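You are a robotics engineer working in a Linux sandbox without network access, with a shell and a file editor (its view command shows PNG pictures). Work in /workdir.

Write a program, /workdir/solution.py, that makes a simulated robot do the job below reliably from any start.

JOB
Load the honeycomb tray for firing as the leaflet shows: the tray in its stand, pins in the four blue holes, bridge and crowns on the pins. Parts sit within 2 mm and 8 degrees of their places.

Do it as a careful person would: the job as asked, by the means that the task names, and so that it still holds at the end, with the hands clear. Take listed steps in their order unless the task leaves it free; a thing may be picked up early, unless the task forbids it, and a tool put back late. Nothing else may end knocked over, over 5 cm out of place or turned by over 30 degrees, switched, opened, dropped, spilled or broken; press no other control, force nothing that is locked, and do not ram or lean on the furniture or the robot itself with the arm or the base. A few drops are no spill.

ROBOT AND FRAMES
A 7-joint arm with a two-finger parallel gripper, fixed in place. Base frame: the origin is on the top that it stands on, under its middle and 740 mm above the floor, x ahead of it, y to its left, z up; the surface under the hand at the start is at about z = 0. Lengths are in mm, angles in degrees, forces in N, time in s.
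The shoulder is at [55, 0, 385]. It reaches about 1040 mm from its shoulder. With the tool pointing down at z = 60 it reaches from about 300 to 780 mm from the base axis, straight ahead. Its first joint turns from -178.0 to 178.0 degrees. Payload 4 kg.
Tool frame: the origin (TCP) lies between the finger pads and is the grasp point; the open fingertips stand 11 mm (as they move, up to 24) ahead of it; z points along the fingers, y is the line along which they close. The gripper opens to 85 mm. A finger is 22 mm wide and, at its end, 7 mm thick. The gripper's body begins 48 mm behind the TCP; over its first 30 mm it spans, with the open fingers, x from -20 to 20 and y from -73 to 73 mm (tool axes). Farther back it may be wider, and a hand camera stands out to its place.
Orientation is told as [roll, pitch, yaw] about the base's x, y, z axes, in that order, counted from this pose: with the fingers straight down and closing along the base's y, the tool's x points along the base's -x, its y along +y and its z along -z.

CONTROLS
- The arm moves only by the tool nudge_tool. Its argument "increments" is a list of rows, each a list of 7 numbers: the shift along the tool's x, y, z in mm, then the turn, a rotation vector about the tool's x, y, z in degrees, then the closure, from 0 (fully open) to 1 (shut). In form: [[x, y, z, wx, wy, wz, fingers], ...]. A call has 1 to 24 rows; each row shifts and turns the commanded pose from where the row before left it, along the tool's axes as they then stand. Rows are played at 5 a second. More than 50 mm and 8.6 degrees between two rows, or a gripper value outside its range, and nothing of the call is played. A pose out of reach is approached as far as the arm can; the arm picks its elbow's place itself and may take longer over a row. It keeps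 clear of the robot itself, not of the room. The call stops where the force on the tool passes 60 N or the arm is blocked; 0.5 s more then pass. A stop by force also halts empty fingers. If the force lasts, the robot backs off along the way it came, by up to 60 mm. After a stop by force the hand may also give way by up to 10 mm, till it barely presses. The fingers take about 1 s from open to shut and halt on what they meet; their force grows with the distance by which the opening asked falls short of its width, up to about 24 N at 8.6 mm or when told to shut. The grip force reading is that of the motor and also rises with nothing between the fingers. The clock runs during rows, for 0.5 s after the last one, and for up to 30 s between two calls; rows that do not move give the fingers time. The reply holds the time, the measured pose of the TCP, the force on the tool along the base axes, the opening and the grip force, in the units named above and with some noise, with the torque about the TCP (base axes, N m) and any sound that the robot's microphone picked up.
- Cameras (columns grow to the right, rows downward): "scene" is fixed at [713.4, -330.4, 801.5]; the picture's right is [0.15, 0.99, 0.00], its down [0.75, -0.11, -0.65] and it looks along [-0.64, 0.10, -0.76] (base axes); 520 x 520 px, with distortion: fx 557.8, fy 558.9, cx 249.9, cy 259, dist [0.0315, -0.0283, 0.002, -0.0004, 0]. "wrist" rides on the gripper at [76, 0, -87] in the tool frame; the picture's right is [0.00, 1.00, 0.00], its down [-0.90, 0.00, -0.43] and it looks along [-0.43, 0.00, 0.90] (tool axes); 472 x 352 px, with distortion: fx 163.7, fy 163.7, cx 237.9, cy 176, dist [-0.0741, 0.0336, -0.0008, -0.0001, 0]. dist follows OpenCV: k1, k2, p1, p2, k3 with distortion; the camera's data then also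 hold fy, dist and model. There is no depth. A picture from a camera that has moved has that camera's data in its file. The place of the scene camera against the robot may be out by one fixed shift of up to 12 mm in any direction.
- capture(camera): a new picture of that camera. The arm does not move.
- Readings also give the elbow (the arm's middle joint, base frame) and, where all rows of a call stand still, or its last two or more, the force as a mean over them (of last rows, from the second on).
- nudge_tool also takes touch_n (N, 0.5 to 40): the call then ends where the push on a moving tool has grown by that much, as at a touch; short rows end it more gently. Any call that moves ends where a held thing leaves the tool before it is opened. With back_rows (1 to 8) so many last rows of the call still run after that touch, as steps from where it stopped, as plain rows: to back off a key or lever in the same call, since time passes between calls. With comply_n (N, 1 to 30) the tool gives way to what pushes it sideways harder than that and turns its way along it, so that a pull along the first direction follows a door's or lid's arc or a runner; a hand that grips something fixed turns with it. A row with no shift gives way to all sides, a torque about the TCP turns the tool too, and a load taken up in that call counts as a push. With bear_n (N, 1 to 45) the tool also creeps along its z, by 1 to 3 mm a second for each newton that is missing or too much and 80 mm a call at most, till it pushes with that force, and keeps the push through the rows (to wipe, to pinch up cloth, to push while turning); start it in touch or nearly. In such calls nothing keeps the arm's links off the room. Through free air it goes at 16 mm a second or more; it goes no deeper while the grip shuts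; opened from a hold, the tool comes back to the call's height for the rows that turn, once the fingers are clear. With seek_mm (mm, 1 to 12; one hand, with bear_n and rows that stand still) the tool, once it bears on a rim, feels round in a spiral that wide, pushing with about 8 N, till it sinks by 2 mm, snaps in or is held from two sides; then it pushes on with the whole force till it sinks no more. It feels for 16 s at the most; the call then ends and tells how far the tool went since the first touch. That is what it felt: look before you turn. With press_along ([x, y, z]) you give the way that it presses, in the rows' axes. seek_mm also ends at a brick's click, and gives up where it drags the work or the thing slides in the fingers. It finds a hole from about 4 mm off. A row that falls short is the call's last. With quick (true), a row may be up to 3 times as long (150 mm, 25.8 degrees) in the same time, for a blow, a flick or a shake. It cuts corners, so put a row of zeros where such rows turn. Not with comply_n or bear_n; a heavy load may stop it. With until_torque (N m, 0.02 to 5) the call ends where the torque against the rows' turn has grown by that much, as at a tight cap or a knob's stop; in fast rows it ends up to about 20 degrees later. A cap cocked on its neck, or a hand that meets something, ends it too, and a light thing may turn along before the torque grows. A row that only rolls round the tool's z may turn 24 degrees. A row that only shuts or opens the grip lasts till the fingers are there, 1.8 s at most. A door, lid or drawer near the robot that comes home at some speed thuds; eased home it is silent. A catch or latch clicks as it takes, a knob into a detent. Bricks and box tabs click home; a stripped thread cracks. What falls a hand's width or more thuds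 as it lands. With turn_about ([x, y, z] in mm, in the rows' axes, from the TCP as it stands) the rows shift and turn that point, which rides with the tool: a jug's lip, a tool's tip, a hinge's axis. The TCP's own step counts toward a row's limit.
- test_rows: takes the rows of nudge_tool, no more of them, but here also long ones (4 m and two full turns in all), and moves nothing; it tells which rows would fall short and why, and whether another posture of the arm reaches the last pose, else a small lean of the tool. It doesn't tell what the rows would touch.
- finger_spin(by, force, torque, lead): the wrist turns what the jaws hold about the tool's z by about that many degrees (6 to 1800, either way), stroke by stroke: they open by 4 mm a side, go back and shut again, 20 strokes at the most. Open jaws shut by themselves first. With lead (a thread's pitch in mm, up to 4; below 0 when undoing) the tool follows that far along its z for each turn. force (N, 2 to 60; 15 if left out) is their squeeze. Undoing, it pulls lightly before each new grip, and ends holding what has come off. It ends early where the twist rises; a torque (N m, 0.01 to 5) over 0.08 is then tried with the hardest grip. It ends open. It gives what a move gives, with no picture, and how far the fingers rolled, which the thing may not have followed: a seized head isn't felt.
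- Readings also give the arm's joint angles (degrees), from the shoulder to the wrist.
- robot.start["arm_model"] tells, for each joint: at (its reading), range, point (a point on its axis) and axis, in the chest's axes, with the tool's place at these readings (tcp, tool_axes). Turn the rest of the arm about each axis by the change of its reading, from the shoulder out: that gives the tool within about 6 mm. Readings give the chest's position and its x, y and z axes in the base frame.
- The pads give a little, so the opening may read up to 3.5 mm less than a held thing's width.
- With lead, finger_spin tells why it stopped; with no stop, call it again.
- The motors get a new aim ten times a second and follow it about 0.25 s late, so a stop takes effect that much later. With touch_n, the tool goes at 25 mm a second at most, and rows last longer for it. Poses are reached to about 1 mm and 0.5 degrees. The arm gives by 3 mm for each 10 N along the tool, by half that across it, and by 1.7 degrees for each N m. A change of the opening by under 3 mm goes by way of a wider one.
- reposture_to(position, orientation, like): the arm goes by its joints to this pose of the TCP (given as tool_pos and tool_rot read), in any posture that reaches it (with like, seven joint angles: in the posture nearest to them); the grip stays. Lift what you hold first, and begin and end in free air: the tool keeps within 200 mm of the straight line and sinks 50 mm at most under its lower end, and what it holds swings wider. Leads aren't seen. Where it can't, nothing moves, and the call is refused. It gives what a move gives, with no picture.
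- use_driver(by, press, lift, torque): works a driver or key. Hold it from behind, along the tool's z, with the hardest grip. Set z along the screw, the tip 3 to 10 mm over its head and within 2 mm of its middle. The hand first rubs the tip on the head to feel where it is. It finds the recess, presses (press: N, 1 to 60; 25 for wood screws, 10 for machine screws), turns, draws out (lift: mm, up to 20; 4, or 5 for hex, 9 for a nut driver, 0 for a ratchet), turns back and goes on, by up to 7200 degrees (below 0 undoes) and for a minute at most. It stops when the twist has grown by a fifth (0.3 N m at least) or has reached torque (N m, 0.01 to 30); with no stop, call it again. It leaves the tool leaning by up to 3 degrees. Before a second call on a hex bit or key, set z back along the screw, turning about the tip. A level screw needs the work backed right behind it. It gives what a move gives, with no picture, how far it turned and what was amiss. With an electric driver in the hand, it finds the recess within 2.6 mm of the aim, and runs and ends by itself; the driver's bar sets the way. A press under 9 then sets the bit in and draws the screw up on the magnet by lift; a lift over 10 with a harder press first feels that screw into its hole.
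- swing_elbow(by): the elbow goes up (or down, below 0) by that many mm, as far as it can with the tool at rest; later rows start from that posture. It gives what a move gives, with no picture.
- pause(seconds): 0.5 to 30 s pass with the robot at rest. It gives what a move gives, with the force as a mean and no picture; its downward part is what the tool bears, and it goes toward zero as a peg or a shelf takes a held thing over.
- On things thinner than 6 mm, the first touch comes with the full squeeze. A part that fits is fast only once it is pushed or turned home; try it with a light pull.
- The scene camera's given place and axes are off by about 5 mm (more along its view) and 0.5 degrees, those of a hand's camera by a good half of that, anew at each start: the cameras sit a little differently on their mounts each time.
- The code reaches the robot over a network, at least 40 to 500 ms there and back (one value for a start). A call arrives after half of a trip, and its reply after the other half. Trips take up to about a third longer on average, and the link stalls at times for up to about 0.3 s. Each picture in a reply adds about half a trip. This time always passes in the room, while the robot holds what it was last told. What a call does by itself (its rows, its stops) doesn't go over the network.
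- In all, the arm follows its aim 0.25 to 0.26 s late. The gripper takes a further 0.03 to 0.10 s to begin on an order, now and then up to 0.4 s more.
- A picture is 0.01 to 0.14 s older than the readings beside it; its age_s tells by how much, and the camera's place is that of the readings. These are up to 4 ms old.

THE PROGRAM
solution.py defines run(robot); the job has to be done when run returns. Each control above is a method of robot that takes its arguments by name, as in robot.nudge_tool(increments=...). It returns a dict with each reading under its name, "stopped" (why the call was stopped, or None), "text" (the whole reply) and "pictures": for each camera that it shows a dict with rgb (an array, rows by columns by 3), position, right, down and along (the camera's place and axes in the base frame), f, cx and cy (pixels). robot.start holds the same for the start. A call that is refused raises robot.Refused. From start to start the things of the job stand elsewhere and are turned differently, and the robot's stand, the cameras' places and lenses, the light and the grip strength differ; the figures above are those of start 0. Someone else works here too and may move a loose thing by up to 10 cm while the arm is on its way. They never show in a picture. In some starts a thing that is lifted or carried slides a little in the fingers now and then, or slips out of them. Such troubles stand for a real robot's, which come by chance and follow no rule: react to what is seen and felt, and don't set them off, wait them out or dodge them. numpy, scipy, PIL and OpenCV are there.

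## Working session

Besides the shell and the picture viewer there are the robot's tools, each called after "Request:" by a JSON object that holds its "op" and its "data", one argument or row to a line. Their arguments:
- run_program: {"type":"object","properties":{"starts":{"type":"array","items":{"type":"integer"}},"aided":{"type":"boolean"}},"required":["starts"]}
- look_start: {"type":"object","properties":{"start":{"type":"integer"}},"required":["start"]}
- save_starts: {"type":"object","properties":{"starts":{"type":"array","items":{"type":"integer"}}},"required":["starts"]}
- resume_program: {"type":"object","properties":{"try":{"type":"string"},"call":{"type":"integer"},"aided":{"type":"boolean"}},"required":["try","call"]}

Start 0 reads:
time: 0.0
tool_pos: [76.2, -482.1, 268.3]
tool_rot: [0.0, 0.0, 0.0]
contact_force: [0.8, 0.6, 0.9]
moment: [0.06, -0.01, 0.02]
gripper_width: 85.4
finger_force: 0.1
joint angles: [-86.2, 30.9, 3.2, 91.4, -1.9, 57.7, -90.1]
elbow: [69.3, -215.6, 747.1]
chest position: [-0.1, -0.0, 384.9]
chest axes: [[1.0, 0.0004, 0.0], [-0.0004, 1.0, 0.0], [0.0, 0.0, 1.0]]
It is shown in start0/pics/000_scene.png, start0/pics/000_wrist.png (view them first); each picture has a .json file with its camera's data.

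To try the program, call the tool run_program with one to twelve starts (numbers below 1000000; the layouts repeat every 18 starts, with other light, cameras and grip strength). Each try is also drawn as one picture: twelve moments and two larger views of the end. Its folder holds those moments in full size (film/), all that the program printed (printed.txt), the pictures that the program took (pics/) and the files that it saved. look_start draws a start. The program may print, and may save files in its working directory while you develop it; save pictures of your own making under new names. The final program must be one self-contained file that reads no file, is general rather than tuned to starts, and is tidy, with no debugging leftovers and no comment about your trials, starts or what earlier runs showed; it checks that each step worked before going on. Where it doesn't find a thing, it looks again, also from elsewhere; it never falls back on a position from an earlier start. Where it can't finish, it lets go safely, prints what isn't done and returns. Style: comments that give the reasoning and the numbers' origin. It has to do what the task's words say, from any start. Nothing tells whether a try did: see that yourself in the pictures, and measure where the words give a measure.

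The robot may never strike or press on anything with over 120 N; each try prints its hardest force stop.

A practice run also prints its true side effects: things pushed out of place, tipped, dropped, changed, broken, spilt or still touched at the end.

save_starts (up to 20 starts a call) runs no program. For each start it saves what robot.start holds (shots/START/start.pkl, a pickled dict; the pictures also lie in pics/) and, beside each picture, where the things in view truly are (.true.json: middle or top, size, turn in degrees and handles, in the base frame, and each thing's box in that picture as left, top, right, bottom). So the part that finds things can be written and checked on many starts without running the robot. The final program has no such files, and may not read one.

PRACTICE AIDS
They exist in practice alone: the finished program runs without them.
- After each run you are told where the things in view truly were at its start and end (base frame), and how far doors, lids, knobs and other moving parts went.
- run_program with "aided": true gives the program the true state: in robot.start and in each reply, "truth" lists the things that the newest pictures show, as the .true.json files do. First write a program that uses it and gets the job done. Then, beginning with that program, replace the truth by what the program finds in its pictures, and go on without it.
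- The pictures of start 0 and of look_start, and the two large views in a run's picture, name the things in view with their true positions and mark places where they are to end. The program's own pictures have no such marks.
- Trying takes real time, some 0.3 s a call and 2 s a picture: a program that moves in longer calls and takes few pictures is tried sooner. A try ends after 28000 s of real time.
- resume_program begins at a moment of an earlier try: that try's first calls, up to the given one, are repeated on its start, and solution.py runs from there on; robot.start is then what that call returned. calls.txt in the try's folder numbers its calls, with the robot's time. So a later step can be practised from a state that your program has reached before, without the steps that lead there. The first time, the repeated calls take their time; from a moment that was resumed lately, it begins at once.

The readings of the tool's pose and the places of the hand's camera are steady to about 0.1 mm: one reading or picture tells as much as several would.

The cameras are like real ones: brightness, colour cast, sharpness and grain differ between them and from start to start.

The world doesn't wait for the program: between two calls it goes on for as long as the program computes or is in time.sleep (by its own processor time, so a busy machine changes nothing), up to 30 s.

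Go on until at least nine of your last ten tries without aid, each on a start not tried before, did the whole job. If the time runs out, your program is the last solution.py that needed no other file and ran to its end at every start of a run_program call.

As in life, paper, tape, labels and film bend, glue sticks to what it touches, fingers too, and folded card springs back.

```bash
cd /workdir; ls -laR . | head -50; cat start0/pics/*.json; nproc; free -g
```

```text
.:
total 16
drwxr-xr-x  4 agent agent 4096 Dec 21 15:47 .
drwxr-xr-x 22 root  root  4096 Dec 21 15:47 ..
drwxr-xr-x  2 agent agent 4096 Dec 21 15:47 pics
drwxr-xr-x  3 agent agent 4096 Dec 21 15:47 start0

./pics:
total 8
drwxr-xr-x 2 agent agent 4096 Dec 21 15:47 .
drwxr-xr-x 4 agent agent 4096 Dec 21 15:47 ..

./start0:
total 12
drwxr-xr-x 3 agent agent 4096 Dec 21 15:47 .
drwxr-xr-x 4 agent agent 4096 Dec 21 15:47 ..
drwxr-xr-x 2 agent agent 4096 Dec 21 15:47 pics

./start0/pics:
total 560
drwxr-xr-x 2 agent agent   4096 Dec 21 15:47 .
drwxr-xr-x 3 agent agent   4096 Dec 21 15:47 ..
-rw-r--r-- 1 agent agent    271 Jan  1  1970 000_scene.json
-rw-r--r-- 1 agent agent 338543 Jan  1  1970 000_scene.png
-rw-r--r-- 1 agent agent    272 Jan  1  1970 000_wrist.json
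-rw-r--r-- 1 agent agent 216248 Jan  1  1970 000_wrist.png
{"position": [713.4, -330.4, 801.5], "right": [0.1489, 0.9888, 0.0], "down": [0.7506, -0.1131, -0.651], "along": [-0.6438, 0.097, -0.7591], "f": 557.8, "cx": 249.9, "cy": 259.0, "fy": 558.9, "dist": [0.0315, -0.0283, 0.002, -0.0004, 0], "model": "radial", "age_s": 0.087}{"position": [0.2, -482.4, 355.7], "right": [-0.0003, 1.0, 0.0016], "down": [0.9034, -0.0005, 0.4289], "along": [0.4289, 0.0015, -0.9034], "f": 163.7, "cx": 237.9, "cy": 176.0, "fy": 163.7, "dist": [-0.0741, 0.0336, -0.0008, -0.0001, 0], "model": "radial", "age_s": 0.033}2
               total        used        free      shared  buff/cache   available
Mem:               3           0           3           0           0           3
Swap:              0           0           0
```

View /workdir/start0/pics/000_scene.png

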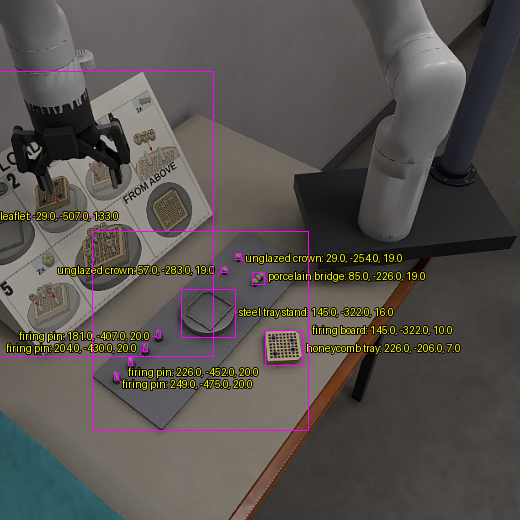

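View /workdir/start0/pics/000_wrist.png

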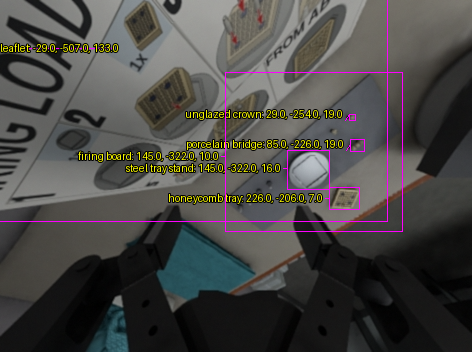

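Request:
{"op": "save_starts", "data": {
  "starts": [0,1,2,3,4,5,6,7,8,9,10,11,12,13,14,15,16,17]
}}

```text
shots/0: start.pkl, pics/000_scene.true.json, pics/000_wrist.true.json
shots/1: start.pkl, pics/000_scene.true.json, pics/000_wrist.true.json
shots/2: start.pkl, pics/000_scene.true.json, pics/000_wrist.true.json
shots/3: start.pkl, pics/000_scene.true.json, pics/000_wrist.true.json
shots/4: start.pkl, pics/000_scene.true.json, pics/000_wrist.true.json
shots/5: start.pkl, pics/000_scene.true.json, pics/000_wrist.true.json
shots/6: start.pkl, pics/000_scene.true.json, pics/000_wrist.true.json
shots/7: start.pkl, pics/000_scene.true.json, pics/000_wrist.true.json
shots/8: start.pkl, pics/000_scene.true.json, pics/000_wrist.true.json
shots/9: start.pkl, pics/000_scene.true.json, pics/000_wrist.true.json
shots/10: start.pkl, pics/000_scene.true.json, pics/000_wrist.true.json
shots/11: start.pkl, pics/000_scene.true.json, pics/000_wrist.true.json
shots/12: start.pkl, pics/000_scene.true.json, pics/000_wrist.true.json
shots/13: start.pkl, pics/000_scene.true.json, pics/000_wrist.true.json
shots/14: start.pkl, pics/000_scene.true.json, pics/000_wrist.true.json
shots/15: start.pkl, pics/000_scene.true.json, pics/000_wrist.true.json
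shots/16: start.pkl, pics/000_scene.true.json, pics/000_wrist.true.json
shots/17: start.pkl, pics/000_scene.true.json, pics/000_wrist.true.json
```

Request:
{"op": "look_start", "data": {
  "start": 1
}}

```text
time: 0.0
tool_pos: [281.8, -464.5, 274.4]
tool_rot: [0.0, 0.0, 0.0]
contact_force: [0.9, 0.5, -0.3]
moment: [-0.03, 0.0, -0.04]
gripper_width: 85.3
finger_force: 0.0
joint angles: [-62.5, 34.3, 3.4, 83.9, -2.2, 61.9, -113.6]
elbow: [164.0, -213.1, 731.0]
chest position: [-0.0, -0.1, 384.7]
chest axes: [[1.0, 0.0, 0.0], [0.0, 1.0, 0.0], [0.0, 0.0, 1.0]]
pictures: runs/002_start1/pics/000_scene.png, runs/002_start1/pics/000_wrist.png
```

```bash
cd /workdir; cat shots/0/pics/000_scene.true.json; echo; cat shots/0/pics/000_wrist.true.json; echo; python3 -c "
import pickle
d=pickle.load(open('shots/0/start.pkl','rb'))
for k,v in d.items():
    if k=='pictures':
        for c,p in v.items():
            print(c,{a:(b if a!='rgb' else b.shape) for a,b in p.items()})
    else: print(k,v)
"; python3 -V; pip list 2>/dev/null; ls -R runs pics
```

```text
{"time_s": 0.0, "things": [{"name": "honeycomb tray", "centre": [226.0, -206.0, 7.0], "size": [56.0, 56.0, 13.0], "yaw": -5.0, "tilt": 0, "foot_top_z": [0.0, 13.0], "box": [265, 330, 302, 365]}, {"name": "firing pin", "centre": [226.0, -452.0, 20.0], "size": [5.0, 5.0, 25.0], "yaw": -45.0, "tilt": 0, "foot_top_z": [7.0, 32.0], "box": [128, 357, 132, 365]}, {"name": "firing pin", "centre": [204.0, -430.0, 20.0], "size": [5.0, 5.0, 25.0], "yaw": -45.0, "tilt": 0, "foot_top_z": [7.0, 32.0], "box": [143, 343, 147, 351]}, {"name": "firing pin", "centre": [181.0, -407.0, 20.0], "size": [5.0, 5.0, 25.0], "yaw": -45.0, "tilt": 0, "foot_top_z": [7.0, 32.0], "box": [156, 330, 160, 337]}, {"name": "firing pin", "centre": [249.0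, -475.0, 20.0], "size": [5.0, 5.0, 25.0], "yaw": -45.0, "tilt": 0, "foot_top_z": [7.0, 32.0], "box": [114, 372, 118, 379]}, {"name": "unglazed crown", "centre": [57.0, -283.0, 19.0], "size": [8.0, 10.0, 9.0], "yaw": 135.0, "tilt": 0, "foot_top_z": [14.0, 23.0], "box": [221, 267, 227, 272]}, {"name": "unglazed crown", "centre": [29.0, -254.0, 19.0], "size": [8.0, 10.0, 9.0], "yaw": 135.0, "tilt": 0, "foot_top_z": [14.0, 23.0], "box": [235, 253, 241, 259]}, {"name": "porcelain bridge", "centre": [85.0, -226.0, 19.0], "size": [26.0, 10.0, 9.0], "yaw": 135.0, "tilt": 0, "foot_top_z": [14.0, 23.0], "box": [252, 272, 264, 284]}, {"name": "leaflet", "centre": [-29.0, -507.0, 133.0], "size": [420.0, 193.0, 265.0], "yaw": 133.0, "tilt": 0, "foot_top_z": [0.0, 265.0], "box": [-23, 71, 213, 356]}, {"name": "steel tray stand", "centre": [145.0, -322.0, 16.0], "size": [92.0, 92.0, 20.0], "yaw": 135.0, "tilt": 0, "foot_top_z": [6.0, 27.0], "box": [181, 289, 235, 337]}, {"name": "firing board", "centre": [145.0, -322.0, 10.0], "size": [400.0, 150.0, 19.0], "yaw": 135.0, "tilt": 0, "foot_top_z": [0.0, 19.0], "box": [92, 231, 308, 430]}]}
{"time_s": 0.0, "things": [{"name": "honeycomb tray", "centre": [226.0, -206.0, 7.0], "size": [56.0, 56.0, 13.0], "yaw": -5.0, "tilt": 0, "foot_top_z": [0.0, 13.0], "box": [329, 187, 359, 209]}, {"name": "firing pin", "centre": [226.0, -452.0, 20.0], "size": [5.0, 5.0, 25.0], "yaw": -45.0, "tilt": 0, "foot_top_z": [7.0, 32.0]}, {"name": "firing pin", "centre": [204.0, -430.0, 20.0], "size": [5.0, 5.0, 25.0], "yaw": -45.0, "tilt": 0, "foot_top_z": [7.0, 32.0]}, {"name": "firing pin", "centre": [181.0, -407.0, 20.0], "size": [5.0, 5.0, 25.0], "yaw": -45.0, "tilt": 0, "foot_top_z": [7.0, 32.0]}, {"name": "firing pin", "centre": [249.0, -475.0, 20.0], "size":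 [5.0, 5.0, 25.0], "yaw": -45.0, "tilt": 0, "foot_top_z": [7.0, 32.0]}, {"name": "unglazed crown", "centre": [57.0, -283.0, 19.0], "size": [8.0, 10.0, 9.0], "yaw": 135.0, "tilt": 0, "foot_top_z": [14.0, 23.0]}, {"name": "unglazed crown", "centre": [29.0, -254.0, 19.0], "size": [8.0, 10.0, 9.0], "yaw": 135.0, "tilt": 0, "foot_top_z": [14.0, 23.0], "box": [349, 114, 355, 120]}, {"name": "porcelain bridge", "centre": [85.0, -226.0, 19.0], "size": [26.0, 10.0, 9.0], "yaw": 135.0, "tilt": 0, "foot_top_z": [14.0, 23.0], "box": [350, 139, 364, 151]}, {"name": "leaflet", "centre": [-29.0, -507.0, 133.0], "size": [420.0, 193.0, 265.0], "yaw": 133.0, "tilt": 0, "foot_top_z": [0.0, 265.0], "box": [-162, -122, 387, 221]}, {"name": "steel tray stand", "centre": [145.0, -322.0, 16.0], "size": [92.0, 92.0, 20.0], "yaw": 135.0, "tilt": 0, "foot_top_z": [6.0, 27.0], "box": [287, 150, 329, 189]}, {"name": "firing board", "centre": [145.0, -322.0, 10.0], "size": [400.0, 150.0, 19.0], "yaw": 135.0, "tilt": 0, "foot_top_z": [0.0, 19.0], "box": [225, 72, 402, 231]}]}
stopped None
text time: 0.0
tool_pos: [76.2, -482.1, 268.3]
tool_rot: [0.0, 0.0, 0.0]
contact_force: [0.8, 0.6, 0.9]
moment: [0.06, -0.01, 0.02]
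gripper_width: 85.4
finger_force: 0.1
joint angles: [-86.2, 30.9, 3.2, 91.4, -1.9, 57.7, -90.1]
elbow: [69.3, -215.6, 747.1]
chest position: [-0.1, -0.0, 384.9]
chest axes: [[1.0, 0.0004, 0.0], [-0.0004, 1.0, 0.0], [0.0, 0.0, 1.0]]
time 0.0
tool_pos [76.2, -482.1, 268.3]
tool_rot [0.0, 0.0, 0.0]
contact_force [0.8, 0.6, 0.9]
moment [0.06, -0.01, 0.02]
gripper_width 85.4
finger_force 0.1
joint angles [-86.2, 30.9, 3.2, 91.4, -1.9, 57.7, -90.1]
elbow [69.3, -215.6, 747.1]
chest position [-0.1, -0.0, 384.9]
chest axes [[1.0, 0.0004, 0.0], [-0.0004, 1.0, 0.0], [0.0, 0.0, 1.0]]
scene {'position': array([ 713.4, -330.4,  801.5]), 'right': array([0.1489, 0.9888, 0.    ]), 'down': array([ 0.7506, -0.1131, -0.651 ]), 'along': array([-0.6438,  0.097 , -0.7591]), 'f': 557.8, 'cx': 249.9, 'cy': 259.0, 'fy': 558.9, 'dist': array([ 0.0315, -0.0283,  0.002 , -0.0004,  0.    ]), 'model': 'radial', 'age_s': 0.087, 'rgb': (520, 520, 3)}
wrist {'position': array([ 2.000e-01, -4.824e+02,  3.557e+02]), 'right': array([-3.0e-04,  1.0e+00,  1.6e-03]), 'down': array([ 9.034e-01, -5.000e-04,  4.289e-01]), 'along': array([ 0.4289,  0.0015, -0.9034]), 'f': 163.7, 'cx': 237.9, 'cy': 176.0, 'fy': 163.7, 'dist': array([-0.0741,  0.0336, -0.0008, -0.0001,  0.    ]), 'model': 'radial', 'age_s': 0.033, 'rgb': (352, 472, 3)}
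arm_model {'at': [-86.2, 30.91, 3.15, 91.41, -1.92, 57.73, -90.05], 'range': [[-175.0, 175.0], [-126.0, 126.0], [-175.0, 175.0], [2.0, 145.0], [-175.0, 175.0], [-117.0, 117.0], [-175.0, 175.0]], 'point': [[60.0, 0.0, -128.3], [54.6, -0.4, 0.0], [55.4, -108.6, 180.5], [69.0, -216.3, 360.8], [75.6, -392.5, 249.4], [75.9, -482.0, 192.8], [76.1, -482.1, 25.4]], 'axis': [[0.0, 0.0, 1.0], [0.9978, 0.0663, 0.0], [-0.0341, 0.5126, -0.8579], [0.9994, 0.0192, -0.0282], [-0.0011, 0.8456, 0.5339], [1.0, 0.0013, 0.0], [0.0, 0.0001, 1.0]], 'slides': [False, False, False, False, False, False, False], 'tcp': [76.1, -482.1, -116.7], 'tool_axes': [[-1.0, -0.0004, 0.0], [-0.0004, 1.0, -0.0001], [0.0, -0.0001, -1.0]]}
Python 3.13.15
pics:

runs:
002_start1

runs/002_start1:
pics

runs/002_start1/pics:
000_scene.json
000_scene.png
000_wrist.json
000_wrist.png
```

```bash
cd /workdir; python3 -c "
import cv2,numpy as np
for g in range(2):
    ims=[cv2.imread(f'shots/{i}/pics/000_scene.png') for i in range(g*9,g*9+9)]
    print([i.shape for i in ims])
    m=np.vstack([np.hstack(ims[r*3:r*3+3]) for r in range(3)])
    cv2.imwrite(f'/tmp/m{g}.png',m)
"
```

```text
[(520, 520, 3), (520, 520, 3), (520, 520, 3), (520, 520, 3), (520, 520, 3), (520, 520, 3), (520, 520, 3), (520, 520, 3), (520, 520, 3)]
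[(520, 520, 3), (520, 520, 3), (520, 520, 3), (520, 520, 3), (520, 520, 3), (520, 520, 3), (520, 520, 3), (520, 520, 3), (520, 520, 3)]
```

View /tmp/m0.png

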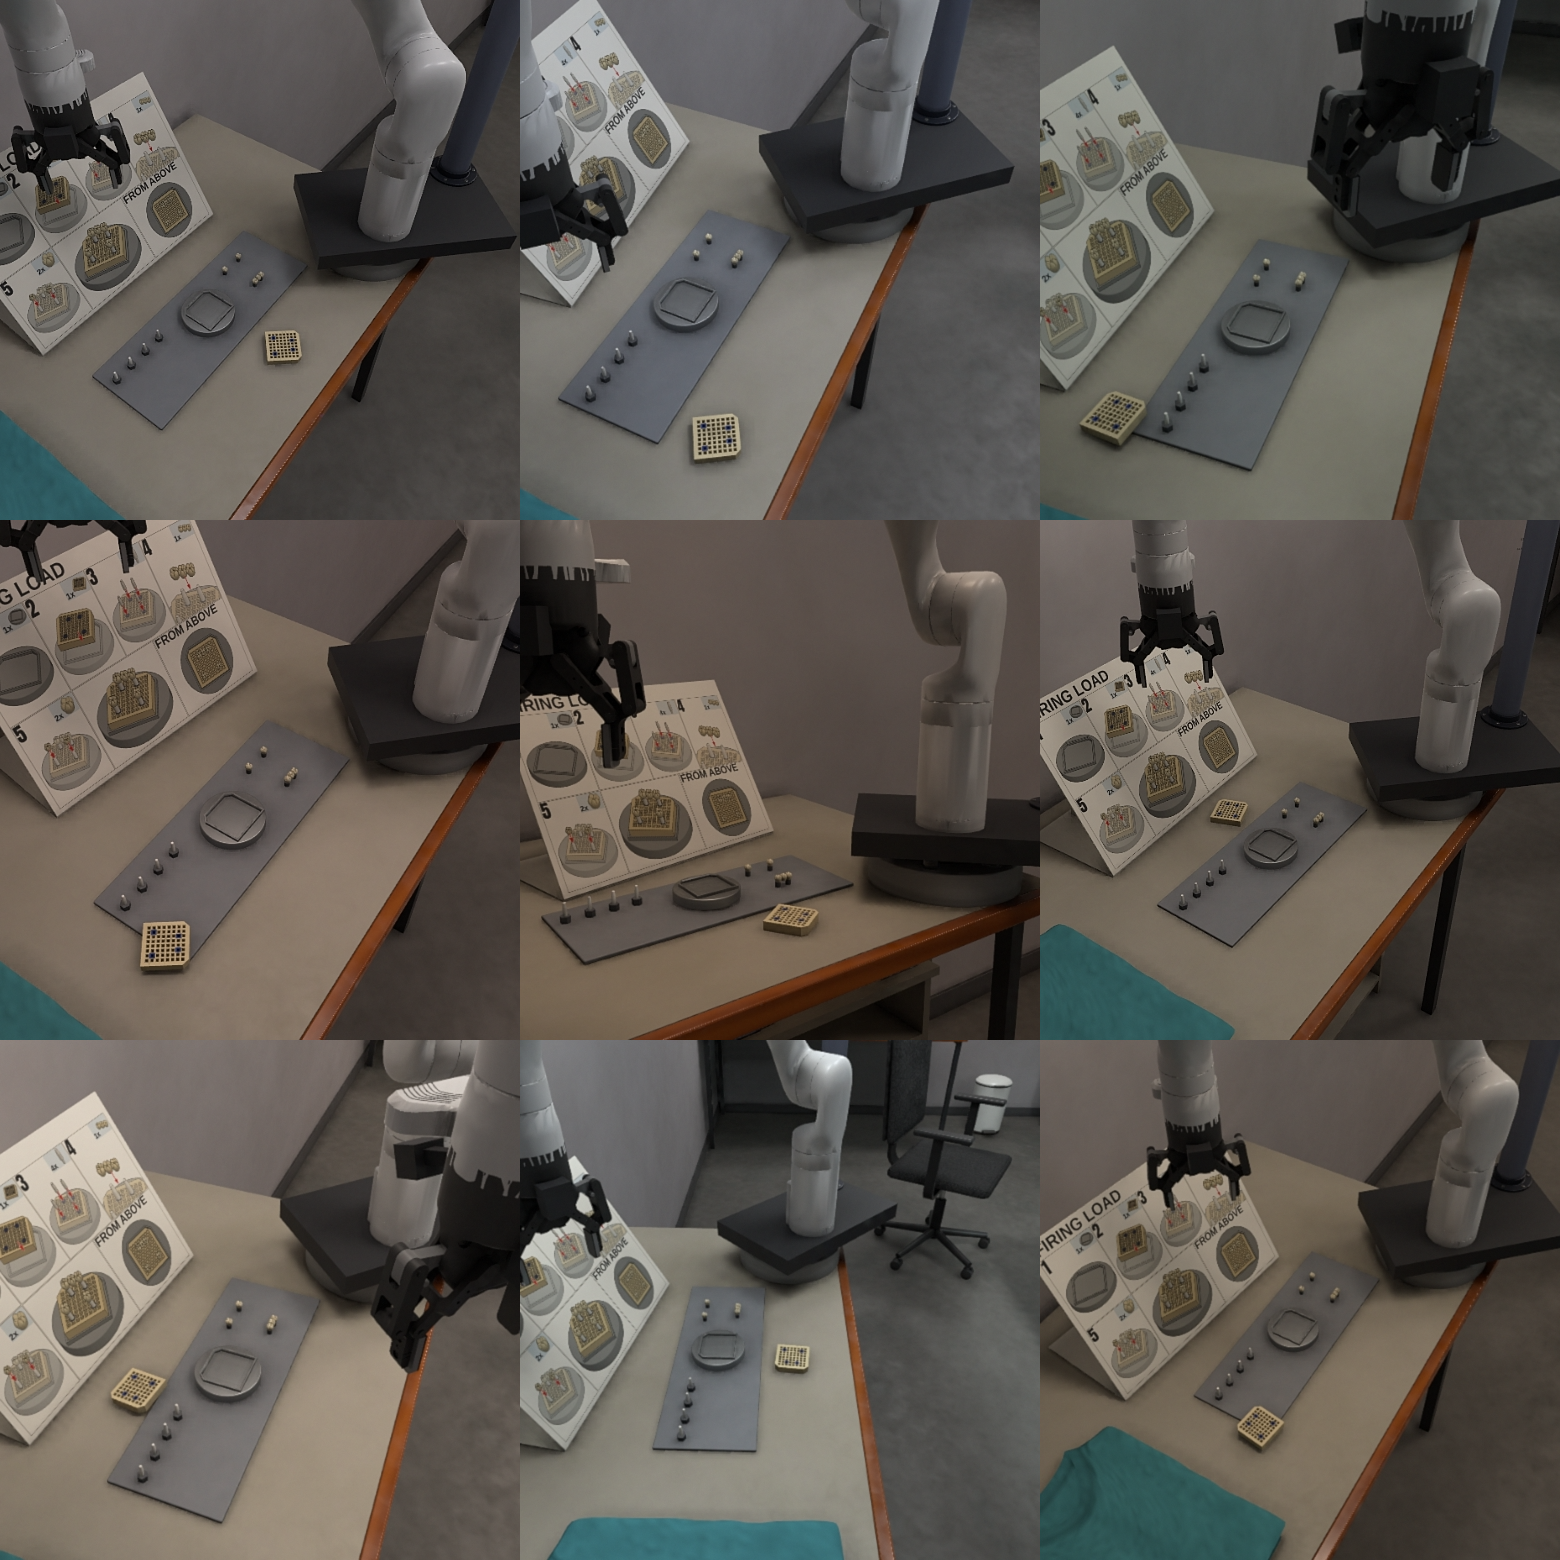

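View /tmp/m1.png

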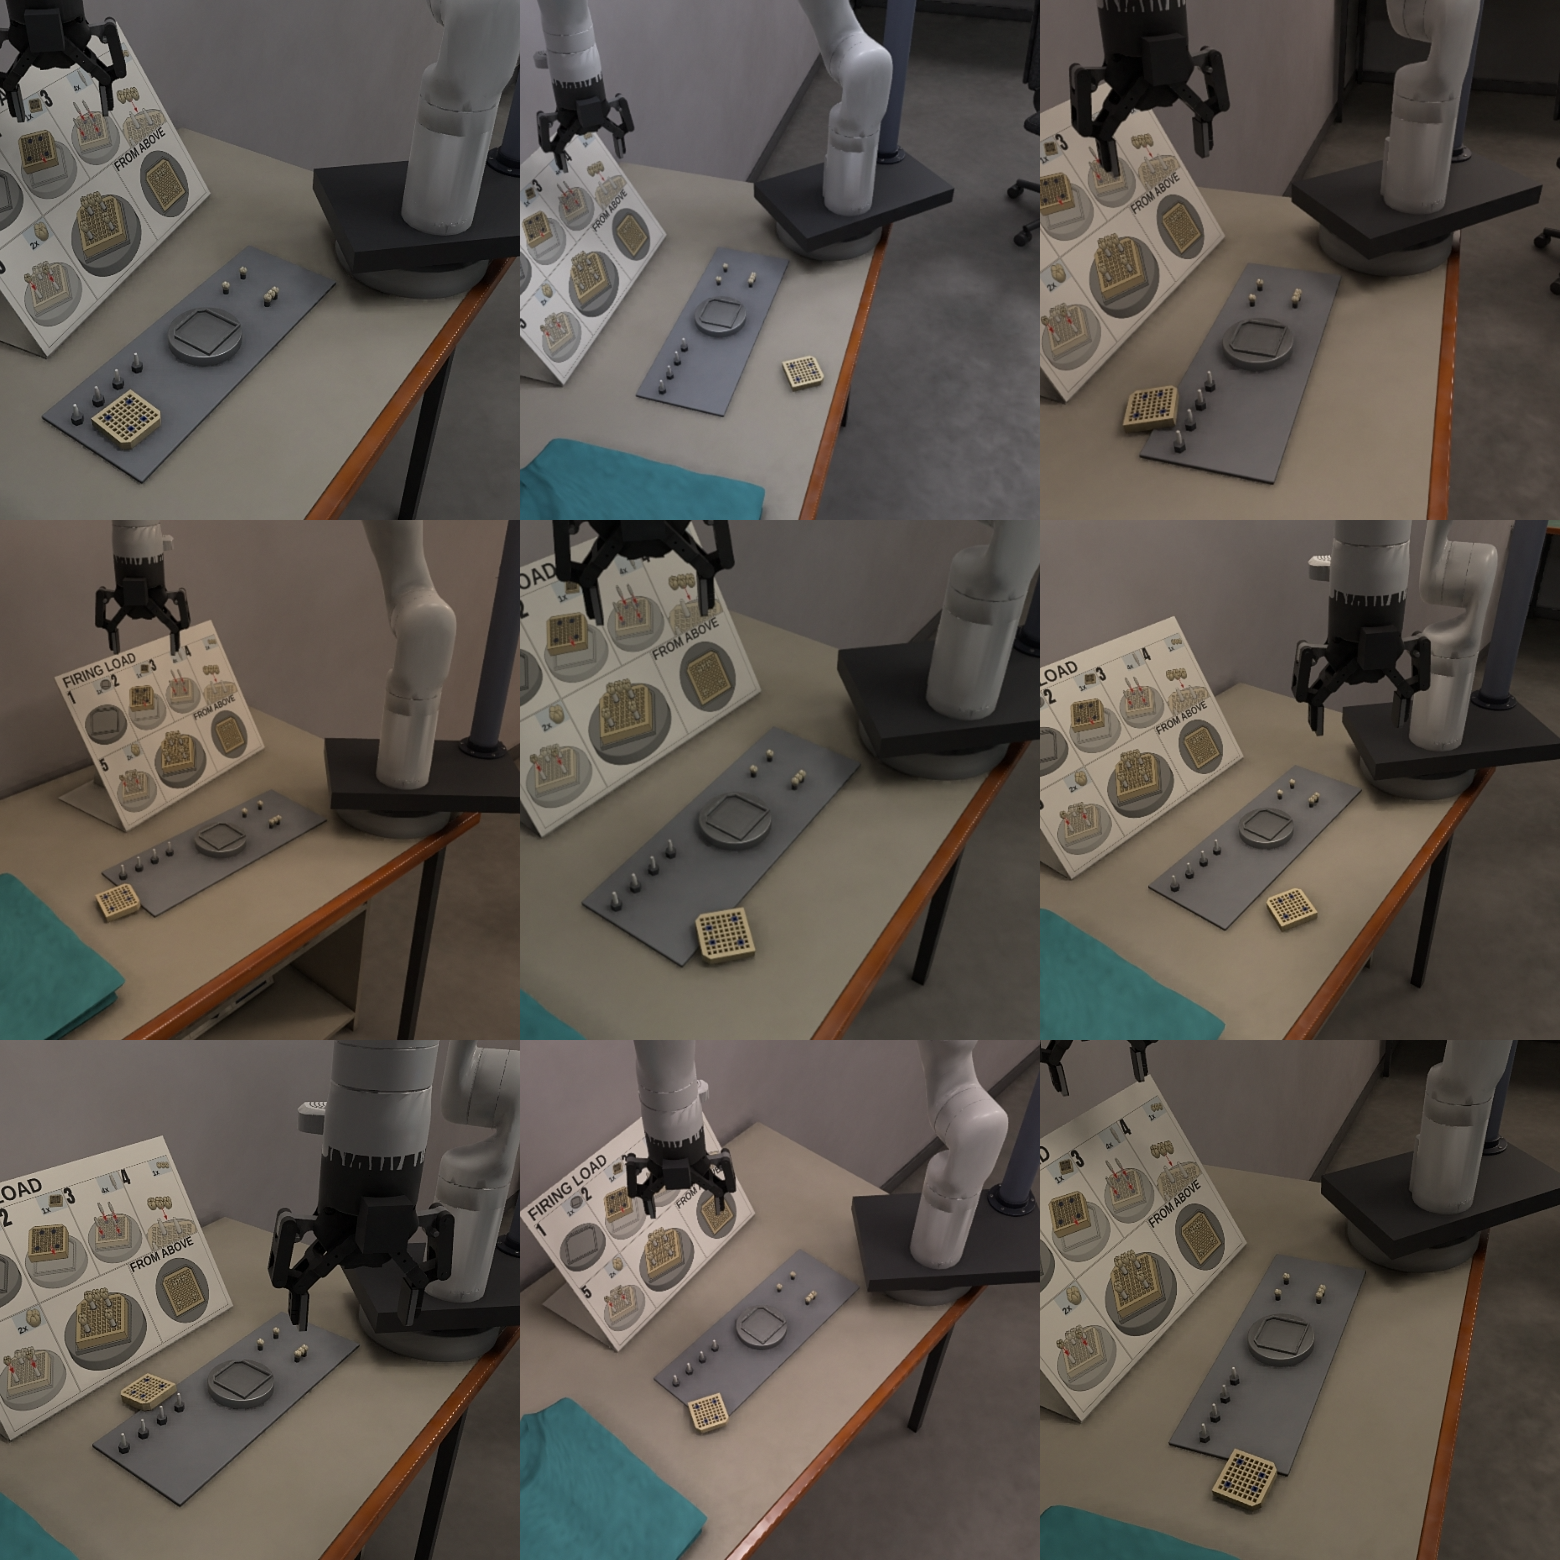

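```bash
cd /workdir; cat > /tmp/tab.py <<'E'
import json,pickle,numpy as np
for i in range(18):
    t=json.load(open(f'shots/{i}/pics/000_scene.true.json'))['things']
    d=pickle.load(open(f'shots/{i}/start.pkl','rb'))
    b=[x for x in t if x['name']=='firing board'][0]
    c=np.array(b['centre'][:2]);a=np.radians(b['yaw']);R=np.array([[np.cos(a),np.sin(a)],[-np.sin(a),np.cos(a)]])
    print(i,'board',b['centre'],b['yaw'],'tool',d['tool_pos'],d['tool_rot'],'j',d['joint angles'])
    w=d['pictures']['wrist'];s=d['pictures']['scene']
    print('    wrist',w['f'],w['cx'],w['cy'],w['rgb'].shape,w['dist'],np.round(w['position']-np.array(d['tool_pos']),1),w['along'],'scene',s['f'],s['position'])
    for x in t:
        if x['name'] in('firing board',):continue
        if i>1 and x['name'] in ('firing pin','unglazed crown'):continue
        print('     ',x['name'],x['centre'],np.round(R@(np.array(x['centre'][:2])-c)),(x['yaw']-b['yaw']+180)%360-180,x['tilt'],x['foot_top_z'],x['size'])
E
python3 /tmp/tab.py
```

```text
0 board [145.0, -322.0, 10.0] 135.0 tool [76.2, -482.1, 268.3] [0.0, 0.0, 0.0] j [-86.2, 30.9, 3.2, 91.4, -1.9, 57.7, -90.1]
    wrist 163.7 237.9 176.0 (352, 472, 3) [-0.0741  0.0336 -0.0008 -0.0001  0.    ] [-76.   -0.3  87.4] [ 0.4289  0.0015 -0.9034] scene 557.8 [ 713.4 -330.4  801.5]
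      honeycomb tray [226.0, -206.0, 7.0] [  25. -139.] -140.0 0 [0.0, 13.0] [56.0, 56.0, 13.0]
      firing pin [226.0, -452.0, 20.0] [-149.   35.] -180.0 0 [7.0, 32.0] [5.0, 5.0, 25.0]
      firing pin [204.0, -430.0, 20.0] [-118.   35.] -180.0 0 [7.0, 32.0] [5.0, 5.0, 25.0]
      firing pin [181.0, -407.0, 20.0] [-86.  35.] -180.0 0 [7.0, 32.0] [5.0, 5.0, 25.0]
      firing pin [249.0, -475.0, 20.0] [-182.   35.] -180.0 0 [7.0, 32.0] [5.0, 5.0, 25.0]
      unglazed crown [57.0, -283.0, 19.0] [90. 35.] 0.0 0 [14.0, 23.0] [8.0, 10.0, 9.0]
      unglazed crown [29.0, -254.0, 19.0] [130.  34.] 0.0 0 [14.0, 23.0] [8.0, 10.0, 9.0]
      porcelain bridge [85.0, -226.0, 19.0] [110. -25.] 0.0 0 [14.0, 23.0] [26.0, 10.0, 9.0]
      leaflet [-29.0, -507.0, 133.0] [ -8. 254.] -2.0 0 [0.0, 265.0] [420.0, 193.0, 265.0]
      steel tray stand [145.0, -322.0, 16.0] [0. 0.] 0.0 0 [6.0, 27.0] [92.0, 92.0, 20.0]
1 board [145.0, -322.0, 10.0] 135.0 tool [281.8, -464.5, 274.4] [0.0, 0.0, 0.0] j [-62.5, 34.3, 3.4, 83.9, -2.2, 61.9, -113.6]
    wrist 163.7 237.9 176.0 (352, 472, 3) [-0.0741  0.0336 -0.0008 -0.0001  0.    ] [-76.9   0.1  87.5] [ 4.299e-01  3.000e-04 -9.029e-01] scene 671.5 [ 769.5 -429.2  751. ]
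      honeycomb tray [358.0, -341.0, 7.0] [-164. -137.] -148.0 0 [0.0, 13.0] [56.0, 56.0, 13.0]
      firing pin [226.0, -453.0, 20.0] [-150.   35.] -180.0 0 [7.0, 32.0] [5.0, 5.0, 25.0]
      firing pin [204.0, -430.0, 20.0] [-118.   35.] -180.0 0 [7.0, 32.0] [5.0, 5.0, 25.0]
      firing pin [181.0, -407.0, 20.0] [-86.  35.] -180.0 0 [7.0, 32.0] [5.0, 5.0, 25.0]
      firing pin [249.0, -475.0, 20.0] [-182.   35.] -180.0 0 [7.0, 32.0] [5.0, 5.0, 25.0]
      unglazed crown [57.0, -283.0, 19.0] [90. 35.] 0.0 0 [14.0, 23.0] [8.0, 10.0, 9.0]
      unglazed crown [28.0, -254.0, 19.0] [131.  35.] 0.0 0 [14.0, 23.0] [8.0, 10.0, 9.0]
      porcelain bridge [85.0, -226.0, 19.0] [110. -25.] 0.0 0 [14.0, 23.0] [26.0, 10.0, 9.0]
      steel tray stand [145.0, -322.0, 16.0] [0. 0.] 0.0 0 [6.0, 27.0] [92.0, 92.0, 20.0]
      folded teal shirt [470.0, -652.0, 29.0] [-463.    4.] 1.0 0 [16.0, 41.0] [286.0, 372.0, 20.0]
      folded teal shirt [467.0, -659.0, 9.0] [-466.   11.] -1.0 0 [-4.0, 22.0] [286.0, 372.0, 20.0]
2 board [145.0, -322.0, 10.0] 135.0 tool [365.0, -284.4, 342.1] [0.0, 0.0, 0.0] j [-38.1, 18.2, 6.9, 96.9, -2.4, 65.1, -134.4]
    wrist 163.7 237.9 176.0 (352, 472, 3) [-0.0741  0.0336 -0.0008 -0.0001  0.    ] [-77.   -0.1  87.6] [ 4.311e-01  4.000e-04 -9.023e-01] scene 671.9 [ 748.4 -574.8  627. ]
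      honeycomb tray [212.0, -525.0, 10.0] [-191.   96.] -98.0 7 [0.0, 20.0] [56.0, 56.0, 13.0]
      porcelain bridge [85.0, -226.0, 19.0] [110. -25.] 0.0 0 [14.0, 23.0] [26.0, 10.0, 9.0]
      steel tray stand [145.0, -322.0, 16.0] [0. 0.] 0.0 0 [6.0, 27.0] [92.0, 92.0, 20.0]
3 board [145.0, -322.0, 10.0] 135.0 tool [34.7, -458.3, 354.3] [0.0, 0.0, 0.0] j [-90.7, 22.9, 3.8, 87.3, -1.6, 69.9, -85.2]
    wrist 163.7 237.9 176.0 (352, 472, 3) [-0.0741  0.0336 -0.0008 -0.0001  0.    ] [-76.8  -0.6  87.8] [ 4.311e-01  3.000e-04 -9.023e-01] scene 669.4 [ 710.5 -403.8  747.8]
      honeycomb tray [315.0, -431.0, 13.0] [-197.  -43.] -143.0 0 [6.0, 19.0] [56.0, 56.0, 13.0]
      porcelain bridge [85.0, -226.0, 19.0] [110. -25.] 0.0 0 [14.0, 23.0] [26.0, 10.0, 9.0]
      leaflet [-117.0, -452.0, 133.0] [ 93. 277.] -8.0 0 [0.0, 265.0] [420.0, 193.0, 265.0]
      steel tray stand [145.0, -322.0, 16.0] [0. 0.] 0.0 0 [6.0, 27.0] [92.0, 92.0, 20.0]
4 board [145.0, -322.0, 10.0] 135.0 tool [454.2, -363.6, 262.6] [0.0, 0.0, 0.0] j [-34.0, 38.0, 15.3, 80.2, -10.5, 63.1, -129.0]
    wrist 163.7 237.9 176.0 (352, 472, 3) [-0.0741  0.0336 -0.0008 -0.0001  0.    ] [-75.9  -0.6  87.7] [ 4.300e-01  2.000e-04 -9.028e-01] scene 686.8 [1002.6  -86.1  378.6]
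      honeycomb tray [199.0, -198.0, 7.0] [  49. -126.] -146.0 0 [0.0, 13.0] [56.0, 56.0, 13.0]
      porcelain bridge [85.0, -226.0, 19.0] [110. -25.] 0.0 0 [14.0, 23.0] [26.0, 10.0, 9.0]
      folded teal shirt [470.0, -652.0, 29.0] [-463.    4.] 1.0 0 [16.0, 41.0] [286.0, 372.0, 20.0]
      folded teal shirt [467.0, -659.0, 9.0] [-466.   11.] -1.0 0 [-4.0, 22.0] [286.0, 372.0, 20.0]
      steel tray stand [145.0, -322.0, 16.0] [0. 0.] 0.0 0 [6.0, 27.0] [92.0, 92.0, 20.0]
5 board [145.0, -322.0, 10.0] 135.0 tool [83.9, -451.8, 318.0] [0.0, 0.0, 0.0] j [-84.3, 24.0, 4.0, 92.7, -1.8, 63.3, -91.1]
    wrist 163.7 237.9 176.0 (352, 472, 3) [-0.0741  0.0336 -0.0008 -0.0001  0.    ] [-76.5  -0.5  87.6] [ 4.291e-01  7.000e-04 -9.033e-01] scene 715.8 [1062.  -466.8  816.8]
      honeycomb tray [26.0, -378.0, 7.0] [ 45. 124.] -69.0 0 [0.0, 13.0] [56.0, 56.0, 13.0]
      porcelain bridge [85.0, -226.0, 19.0] [110. -25.] 0.0 0 [14.0, 23.0] [26.0, 10.0, 9.0]
      leaflet [-63.0, -513.0, 133.0] [ 12. 282.] 3.0 0 [0.0, 265.0] [420.0, 193.0, 265.0]
      steel tray stand [145.0, -322.0, 16.0] [0. 0.] 0.0 0 [6.0, 27.0] [92.0, 92.0, 20.0]Traceback (most recent call last):
  File "/tmp/tab.py", line 5, in <module>
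    b=[x for x in t if x['name']=='firing board'][0]
      ~~~~~~~~~~~~~~~~~~~~~~~~~~~~~~~~~~~~~~~~~~~^^^
IndexError: list index out of range
```

View /workdir/runs/002_start1/pics/000_scene.png

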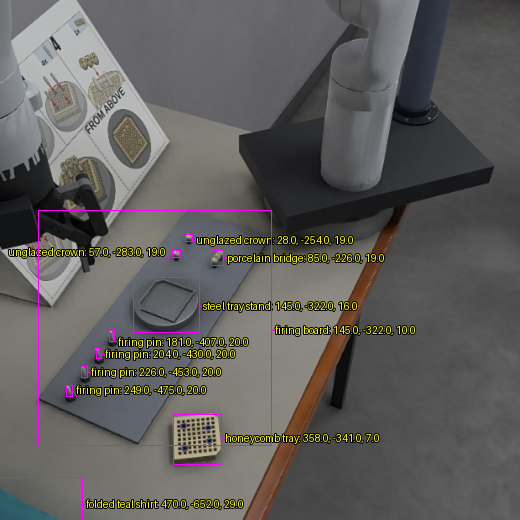

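```bash
cd /workdir; cat > /tmp/tab.py <<'E'
import json,pickle,numpy as np
for i in range(18):
    t=json.load(open(f'shots/{i}/pics/000_scene.true.json'))['things']+json.load(open(f'shots/{i}/pics/000_wrist.true.json'))['things']
    d=pickle.load(open(f'shots/{i}/start.pkl','rb'))
    b=[x for x in t if x['name']=='steel tray stand'][0]
    c=np.array(b['centre'][:2]);a=np.radians(b['yaw']);R=np.array([[np.cos(a),np.sin(a)],[-np.sin(a),np.cos(a)]])
    print(i,'stand',b['centre'],b['yaw'],'tool',d['tool_pos'],d['tool_rot'],d['chest position'])
    seen=set()
    for x in t:
        if x['name'] in ('honeycomb tray','leaflet') and x['name'] not in seen:
            seen.add(x['name'])
            print('     ',x['name'],x['centre'],x['yaw'],np.round(R@(np.array(x['centre'][:2])-c)),(x['yaw']-b['yaw']+180)%360-180,x['tilt'],x['foot_top_z'])
E
python3 /tmp/tab.py; python3 -c "
import numpy,scipy,cv2,PIL;print(numpy.__version__,scipy.__version__,cv2.__version__)
import matplotlib"
```

```text
0 stand [145.0, -322.0, 16.0] 135.0 tool [76.2, -482.1, 268.3] [0.0, 0.0, 0.0] [-0.1, -0.0, 384.9]
      honeycomb tray [226.0, -206.0, 7.0] -5.0 [  25. -139.] -140.0 0 [0.0, 13.0]
      leaflet [-29.0, -507.0, 133.0] 133.0 [ -8. 254.] -2.0 0 [0.0, 265.0]
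1 stand [145.0, -322.0, 16.0] 135.0 tool [281.8, -464.5, 274.4] [0.0, 0.0, 0.0] [-0.0, -0.1, 384.7]
      honeycomb tray [358.0, -341.0, 7.0] -13.0 [-164. -137.] -148.0 0 [0.0, 13.0]
2 stand [145.0, -322.0, 16.0] 135.0 tool [365.0, -284.4, 342.1] [0.0, 0.0, 0.0] [-0.1, -0.0, 384.8]
      honeycomb tray [212.0, -525.0, 10.0] 37.0 [-191.   96.] -98.0 7 [0.0, 20.0]
3 stand [145.0, -322.0, 16.0] 135.0 tool [34.7, -458.3, 354.3] [0.0, 0.0, 0.0] [0.1, -0.0, 384.7]
      honeycomb tray [315.0, -431.0, 13.0] -8.0 [-197.  -43.] -143.0 0 [6.0, 19.0]
      leaflet [-117.0, -452.0, 133.0] 127.0 [ 93. 277.] -8.0 0 [0.0, 265.0]
4 stand [145.0, -322.0, 16.0] 135.0 tool [454.2, -363.6, 262.6] [0.0, 0.0, 0.0] [-0.0, -0.2, 384.6]
      honeycomb tray [199.0, -198.0, 7.0] -11.0 [  49. -126.] -146.0 0 [0.0, 13.0]
5 stand [145.0, -322.0, 16.0] 135.0 tool [83.9, -451.8, 318.0] [0.0, 0.0, 0.0] [-0.0, 0.1, 384.8]
      honeycomb tray [26.0, -378.0, 7.0] 66.0 [ 45. 124.] -69.0 0 [0.0, 13.0]
      leaflet [-63.0, -513.0, 133.0] 138.0 [ 12. 282.] 3.0 0 [0.0, 265.0]
2.3.5 1.16.1 4.12.0Traceback (most recent call last):
  File "/tmp/tab.py", line 5, in <module>
    b=[x for x in t if x['name']=='steel tray stand'][0]
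      ~~~~~~~~~~~~~~~~~~~~~~~~~~~~~~~~~~~~~~~~~~~~~~~^^^
IndexError: list index out of range
Traceback (most recent call last):
  File "<string>", line 3, in <module>
    import matplotlib
ModuleNotFoundError: No module named 'matplotlib'
```

```bash
cd /workdir; cat shots/6/pics/*.true.json; echo; cat > /tmp/tab.py <<'E'
import json,pickle,numpy as np
for i in range(18):
    t=json.load(open(f'shots/{i}/pics/000_scene.true.json'))['things']+json.load(open(f'shots/{i}/pics/000_wrist.true.json'))['things']
    d=pickle.load(open(f'shots/{i}/start.pkl','rb'))
    print(i,'tool',d['tool_pos'],d['tool_rot'],d['chest position'])
    seen=set()
    for x in t:
        if x['name'] in ('honeycomb tray','leaflet','steel tray stand') and x['name'] not in seen:
            seen.add(x['name'])
            print('     ',x['name'],x['centre'],x['yaw'],x['tilt'],x['foot_top_z'])
E
python3 /tmp/tab.py
```

```text
{"time_s": 0.0, "things": [{"name": "honeycomb tray", "centre": [121.0, -442.0, 10.0], "size": [56.0, 56.0, 13.0], "yaw": -143.0, "tilt": 6, "foot_top_z": [0.0, 19.0], "box": [111, 328, 167, 373]}, {"name": "firing pin", "centre": [226.0, -452.0, 20.0], "size": [5.0, 5.0, 25.0], "yaw": -45.0, "tilt": 0, "foot_top_z": [7.0, 32.0], "box": [152, 404, 157, 415]}, {"name": "firing pin", "centre": [204.0, -430.0, 20.0], "size": [5.0, 5.0, 25.0], "yaw": -45.0, "tilt": 0, "foot_top_z": [7.0, 32.0], "box": [164, 383, 169, 394]}, {"name": "firing pin", "centre": [181.0, -407.0, 20.0], "size": [5.0, 5.0, 25.0], "yaw": -45.0, "tilt": 0, "foot_top_z": [7.0, 32.0], "box": [174, 364, 180, 375]}, {"name": "firing pin", "centre": [249.0, -475.0, 20.0], "size": [5.0, 5.0, 25.0], "yaw": -45.0, "tilt": 0, "foot_top_z": [7.0, 32.0], "box": [139, 425, 144, 436]}, {"name": "unglazed crown", "centre":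 [57.0, -283.0, 19.0], "size": [8.0, 10.0, 9.0], "yaw": 135.0, "tilt": 0, "foot_top_z": [14.0, 23.0], "box": [226, 278, 232, 286]}, {"name": "unglazed crown", "centre": [29.0, -254.0, 19.0], "size": [8.0, 10.0, 9.0], "yaw": 135.0, "tilt": 0, "foot_top_z": [14.0, 23.0], "box": [236, 261, 242, 268]}, {"name": "porcelain bridge", "centre": [85.0, -226.0, 19.0], "size": [26.0, 10.0, 9.0], "yaw": 135.0, "tilt": 0, "foot_top_z": [14.0, 23.0], "box": [266, 275, 278, 291]}]}{"time_s": 0.0, "things": [{"name": "honeycomb tray", "centre": [121.0, -442.0, 10.0], "size": [56.0, 56.0, 13.0], "yaw": -143.0, "tilt": 6, "foot_top_z": [0.0, 19.0]}, {"name": "firing pin", "centre": [226.0, -452.0, 20.0], "size": [5.0, 5.0, 25.0], "yaw": -45.0, "tilt": 0, "foot_top_z": [7.0, 32.0]}, {"name": "firing pin", "centre": [204.0, -430.0, 20.0], "size": [5.0, 5.0, 25.0], "yaw": -45.0, "tilt": 0, "foot_top_z": [7.0, 32.0]}, {"name": "firing pin", "centre": [181.0, -407.0, 20.0], "size": [5.0, 5.0, 25.0], "yaw": -45.0, "tilt": 0, "foot_top_z": [7.0, 32.0], "box": [152, -30, 160, -19]}, {"name": "firing pin", "centre": [249.0, -475.0, 20.0], "size": [5.0, 5.0, 25.0], "yaw": -45.0, "tilt": 0, "foot_top_z": [7.0, 32.0]}, {"name": "unglazed crown", "centre": [57.0, -283.0, 19.0], "size": [8.0, 10.0, 9.0], "yaw": 135.0, "tilt": 0, "foot_top_z": [14.0, 23.0]}, {"name": "unglazed crown", "centre": [29.0, -254.0, 19.0], "size": [8.0, 10.0, 9.0], "yaw": 135.0, "tilt": 0, "foot_top_z": [14.0, 23.0]}, {"name": "porcelain bridge", "centre": [85.0, -226.0, 19.0], "size": [26.0, 10.0, 9.0], "yaw": 135.0, "tilt": 0, "foot_top_z": [14.0, 23.0]}]}
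0 tool [76.2, -482.1, 268.3] [0.0, 0.0, 0.0] [-0.1, -0.0, 384.9]
      honeycomb tray [226.0, -206.0, 7.0] -5.0 0 [0.0, 13.0]
      leaflet [-29.0, -507.0, 133.0] 133.0 0 [0.0, 265.0]
      steel tray stand [145.0, -322.0, 16.0] 135.0 0 [6.0, 27.0]
1 tool [281.8, -464.5, 274.4] [0.0, 0.0, 0.0] [-0.0, -0.1, 384.7]
      honeycomb tray [358.0, -341.0, 7.0] -13.0 0 [0.0, 13.0]
      steel tray stand [145.0, -322.0, 16.0] 135.0 0 [6.0, 27.0]
2 tool [365.0, -284.4, 342.1] [0.0, 0.0, 0.0] [-0.1, -0.0, 384.8]
      honeycomb tray [212.0, -525.0, 10.0] 37.0 7 [0.0, 20.0]
      steel tray stand [145.0, -322.0, 16.0] 135.0 0 [6.0, 27.0]
3 tool [34.7, -458.3, 354.3] [0.0, 0.0, 0.0] [0.1, -0.0, 384.7]
      honeycomb tray [315.0, -431.0, 13.0] -8.0 0 [6.0, 19.0]
      leaflet [-117.0, -452.0, 133.0] 127.0 0 [0.0, 265.0]
      steel tray stand [145.0, -322.0, 16.0] 135.0 0 [6.0, 27.0]
4 tool [454.2, -363.6, 262.6] [0.0, 0.0, 0.0] [-0.0, -0.2, 384.6]
      honeycomb tray [199.0, -198.0, 7.0] -11.0 0 [0.0, 13.0]
      steel tray stand [145.0, -322.0, 16.0] 135.0 0 [6.0, 27.0]
5 tool [83.9, -451.8, 318.0] [0.0, 0.0, 0.0] [-0.0, 0.1, 384.8]
      honeycomb tray [26.0, -378.0, 7.0] 66.0 0 [0.0, 13.0]
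      leaflet [-63.0, -513.0, 133.0] 138.0 0 [0.0, 265.0]
      steel tray stand [145.0, -322.0, 16.0] 135.0 0 [6.0, 27.0]
6 tool [457.6, -261.9, 356.1] [0.0, 0.0, 0.0] [0.1, 0.0, 384.8]
      honeycomb tray [121.0, -442.0, 10.0] -143.0 6 [0.0, 19.0]
7 tool [111.5, -531.6, 272.4] [-0.1, 0.1, 0.1] [0.1, 0.1, 384.9]
      honeycomb tray [243.0, -238.0, 7.0] -140.0 0 [0.0, 13.0]
      leaflet [-47.0, -490.0, 133.0] 125.0 0 [0.0, 265.0]
      steel tray stand [145.0, -322.0, 16.0] 135.0 0 [6.0, 27.0]
8 tool [98.0, -449.3, 307.2] [0.0, 0.0, 0.0] [-0.1, -0.0, 384.8]
      honeycomb tray [325.0, -423.0, 13.0] 128.0 0 [6.0, 19.0]
      leaflet [9.0, -524.0, 133.0] 129.0 0 [0.0, 265.0]
      steel tray stand [145.0, -322.0, 16.0] 135.0 0 [6.0, 27.0]
9 tool [35.2, -458.6, 279.6] [0.0, 0.0, 0.0] [0.1, 0.1, 384.8]
      honeycomb tray [263.0, -420.0, 13.0] -51.0 0 [6.0, 19.0]
      leaflet [-87.0, -471.0, 133.0] 145.0 0 [0.0, 265.0]
      steel tray stand [145.0, -322.0, 16.0] 135.0 0 [6.0, 27.0]
10 tool [-21.5, -459.2, 293.1] [0.0, 0.0, 0.0] [0.0, 0.1, 384.8]
      honeycomb tray [325.0, -257.0, 7.0] -12.0 0 [0.0, 13.0]
      leaflet [-58.0, -527.0, 133.0] 134.0 0 [0.0, 265.0]
      steel tray stand [145.0, -322.0, 16.0] 135.0 0 [6.0, 27.0]
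11 tool [156.3, -432.4, 303.8] [0.0, 0.0, 0.0] [0.2, -0.1, 384.8]
      honeycomb tray [182.0, -480.0, 11.0] 63.0 8 [0.0, 22.0]
      steel tray stand [145.0, -322.0, 16.0] 135.0 0 [6.0, 27.0]
      leaflet [-90.0, -453.0, 133.0] 128.0 0 [0.0, 265.0]
12 tool [85.9, -442.6, 345.7] [0.0, 0.0, -0.1] [0.1, 0.2, 384.8]
      honeycomb tray [315.0, -470.0, 10.0] 30.0 6 [0.0, 20.0]
      leaflet [-115.0, -450.0, 133.0] 144.0 0 [0.0, 265.0]
      steel tray stand [145.0, -322.0, 16.0] 135.0 0 [6.0, 27.0]
13 tool [198.0, -397.8, 353.1] [0.0, 0.0, 0.0] [-0.0, 0.0, 384.8]
      honeycomb tray [314.0, -361.0, 11.0] -176.0 6 [0.0, 22.0]
      steel tray stand [145.0, -322.0, 16.0] 135.0 0 [6.0, 27.0]
      leaflet [-86.0, -459.0, 133.0] 128.0 0 [0.0, 265.0]
14 tool [343.4, -240.2, 315.3] [0.0, 0.0, 0.0] [-0.1, -0.1, 384.7]
      honeycomb tray [322.0, -314.0, 7.0] 106.0 0 [0.0, 13.0]
      steel tray stand [145.0, -322.0, 16.0] 135.0 0 [6.0, 27.0]
15 tool [384.6, -251.0, 273.9] [0.0, 0.0, 0.0] [-0.0, -0.0, 384.8]
      honeycomb tray [147.0, -450.0, 11.0] -134.0 9 [0.0, 21.0]
      steel tray stand [145.0, -322.0, 16.0] 135.0 0 [6.0, 27.0]
16 tool [170.5, -426.8, 348.0] [0.0, 0.0, 0.0] [0.1, -0.0, 384.8]
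      honeycomb tray [314.0, -420.0, 13.0] -74.0 0 [6.0, 19.0]
      steel tray stand [145.0, -322.0, 16.0] 135.0 0 [6.0, 27.0]
      leaflet [-50.0, -523.0, 133.0] 141.0 0 [0.0, 265.0]
17 tool [-59.8, -455.9, 333.0] [0.0, 0.0, 0.0] [0.2, 0.0, 384.6]
      honeycomb tray [327.0, -456.0, 10.0] -51.0 7 [0.0, 20.0]
      leaflet [-49.0, -489.0, 133.0] 127.0 0 [0.0, 265.0]
      steel tray stand [145.0, -322.0, 16.0] 135.0 0 [6.0, 27.0]
```

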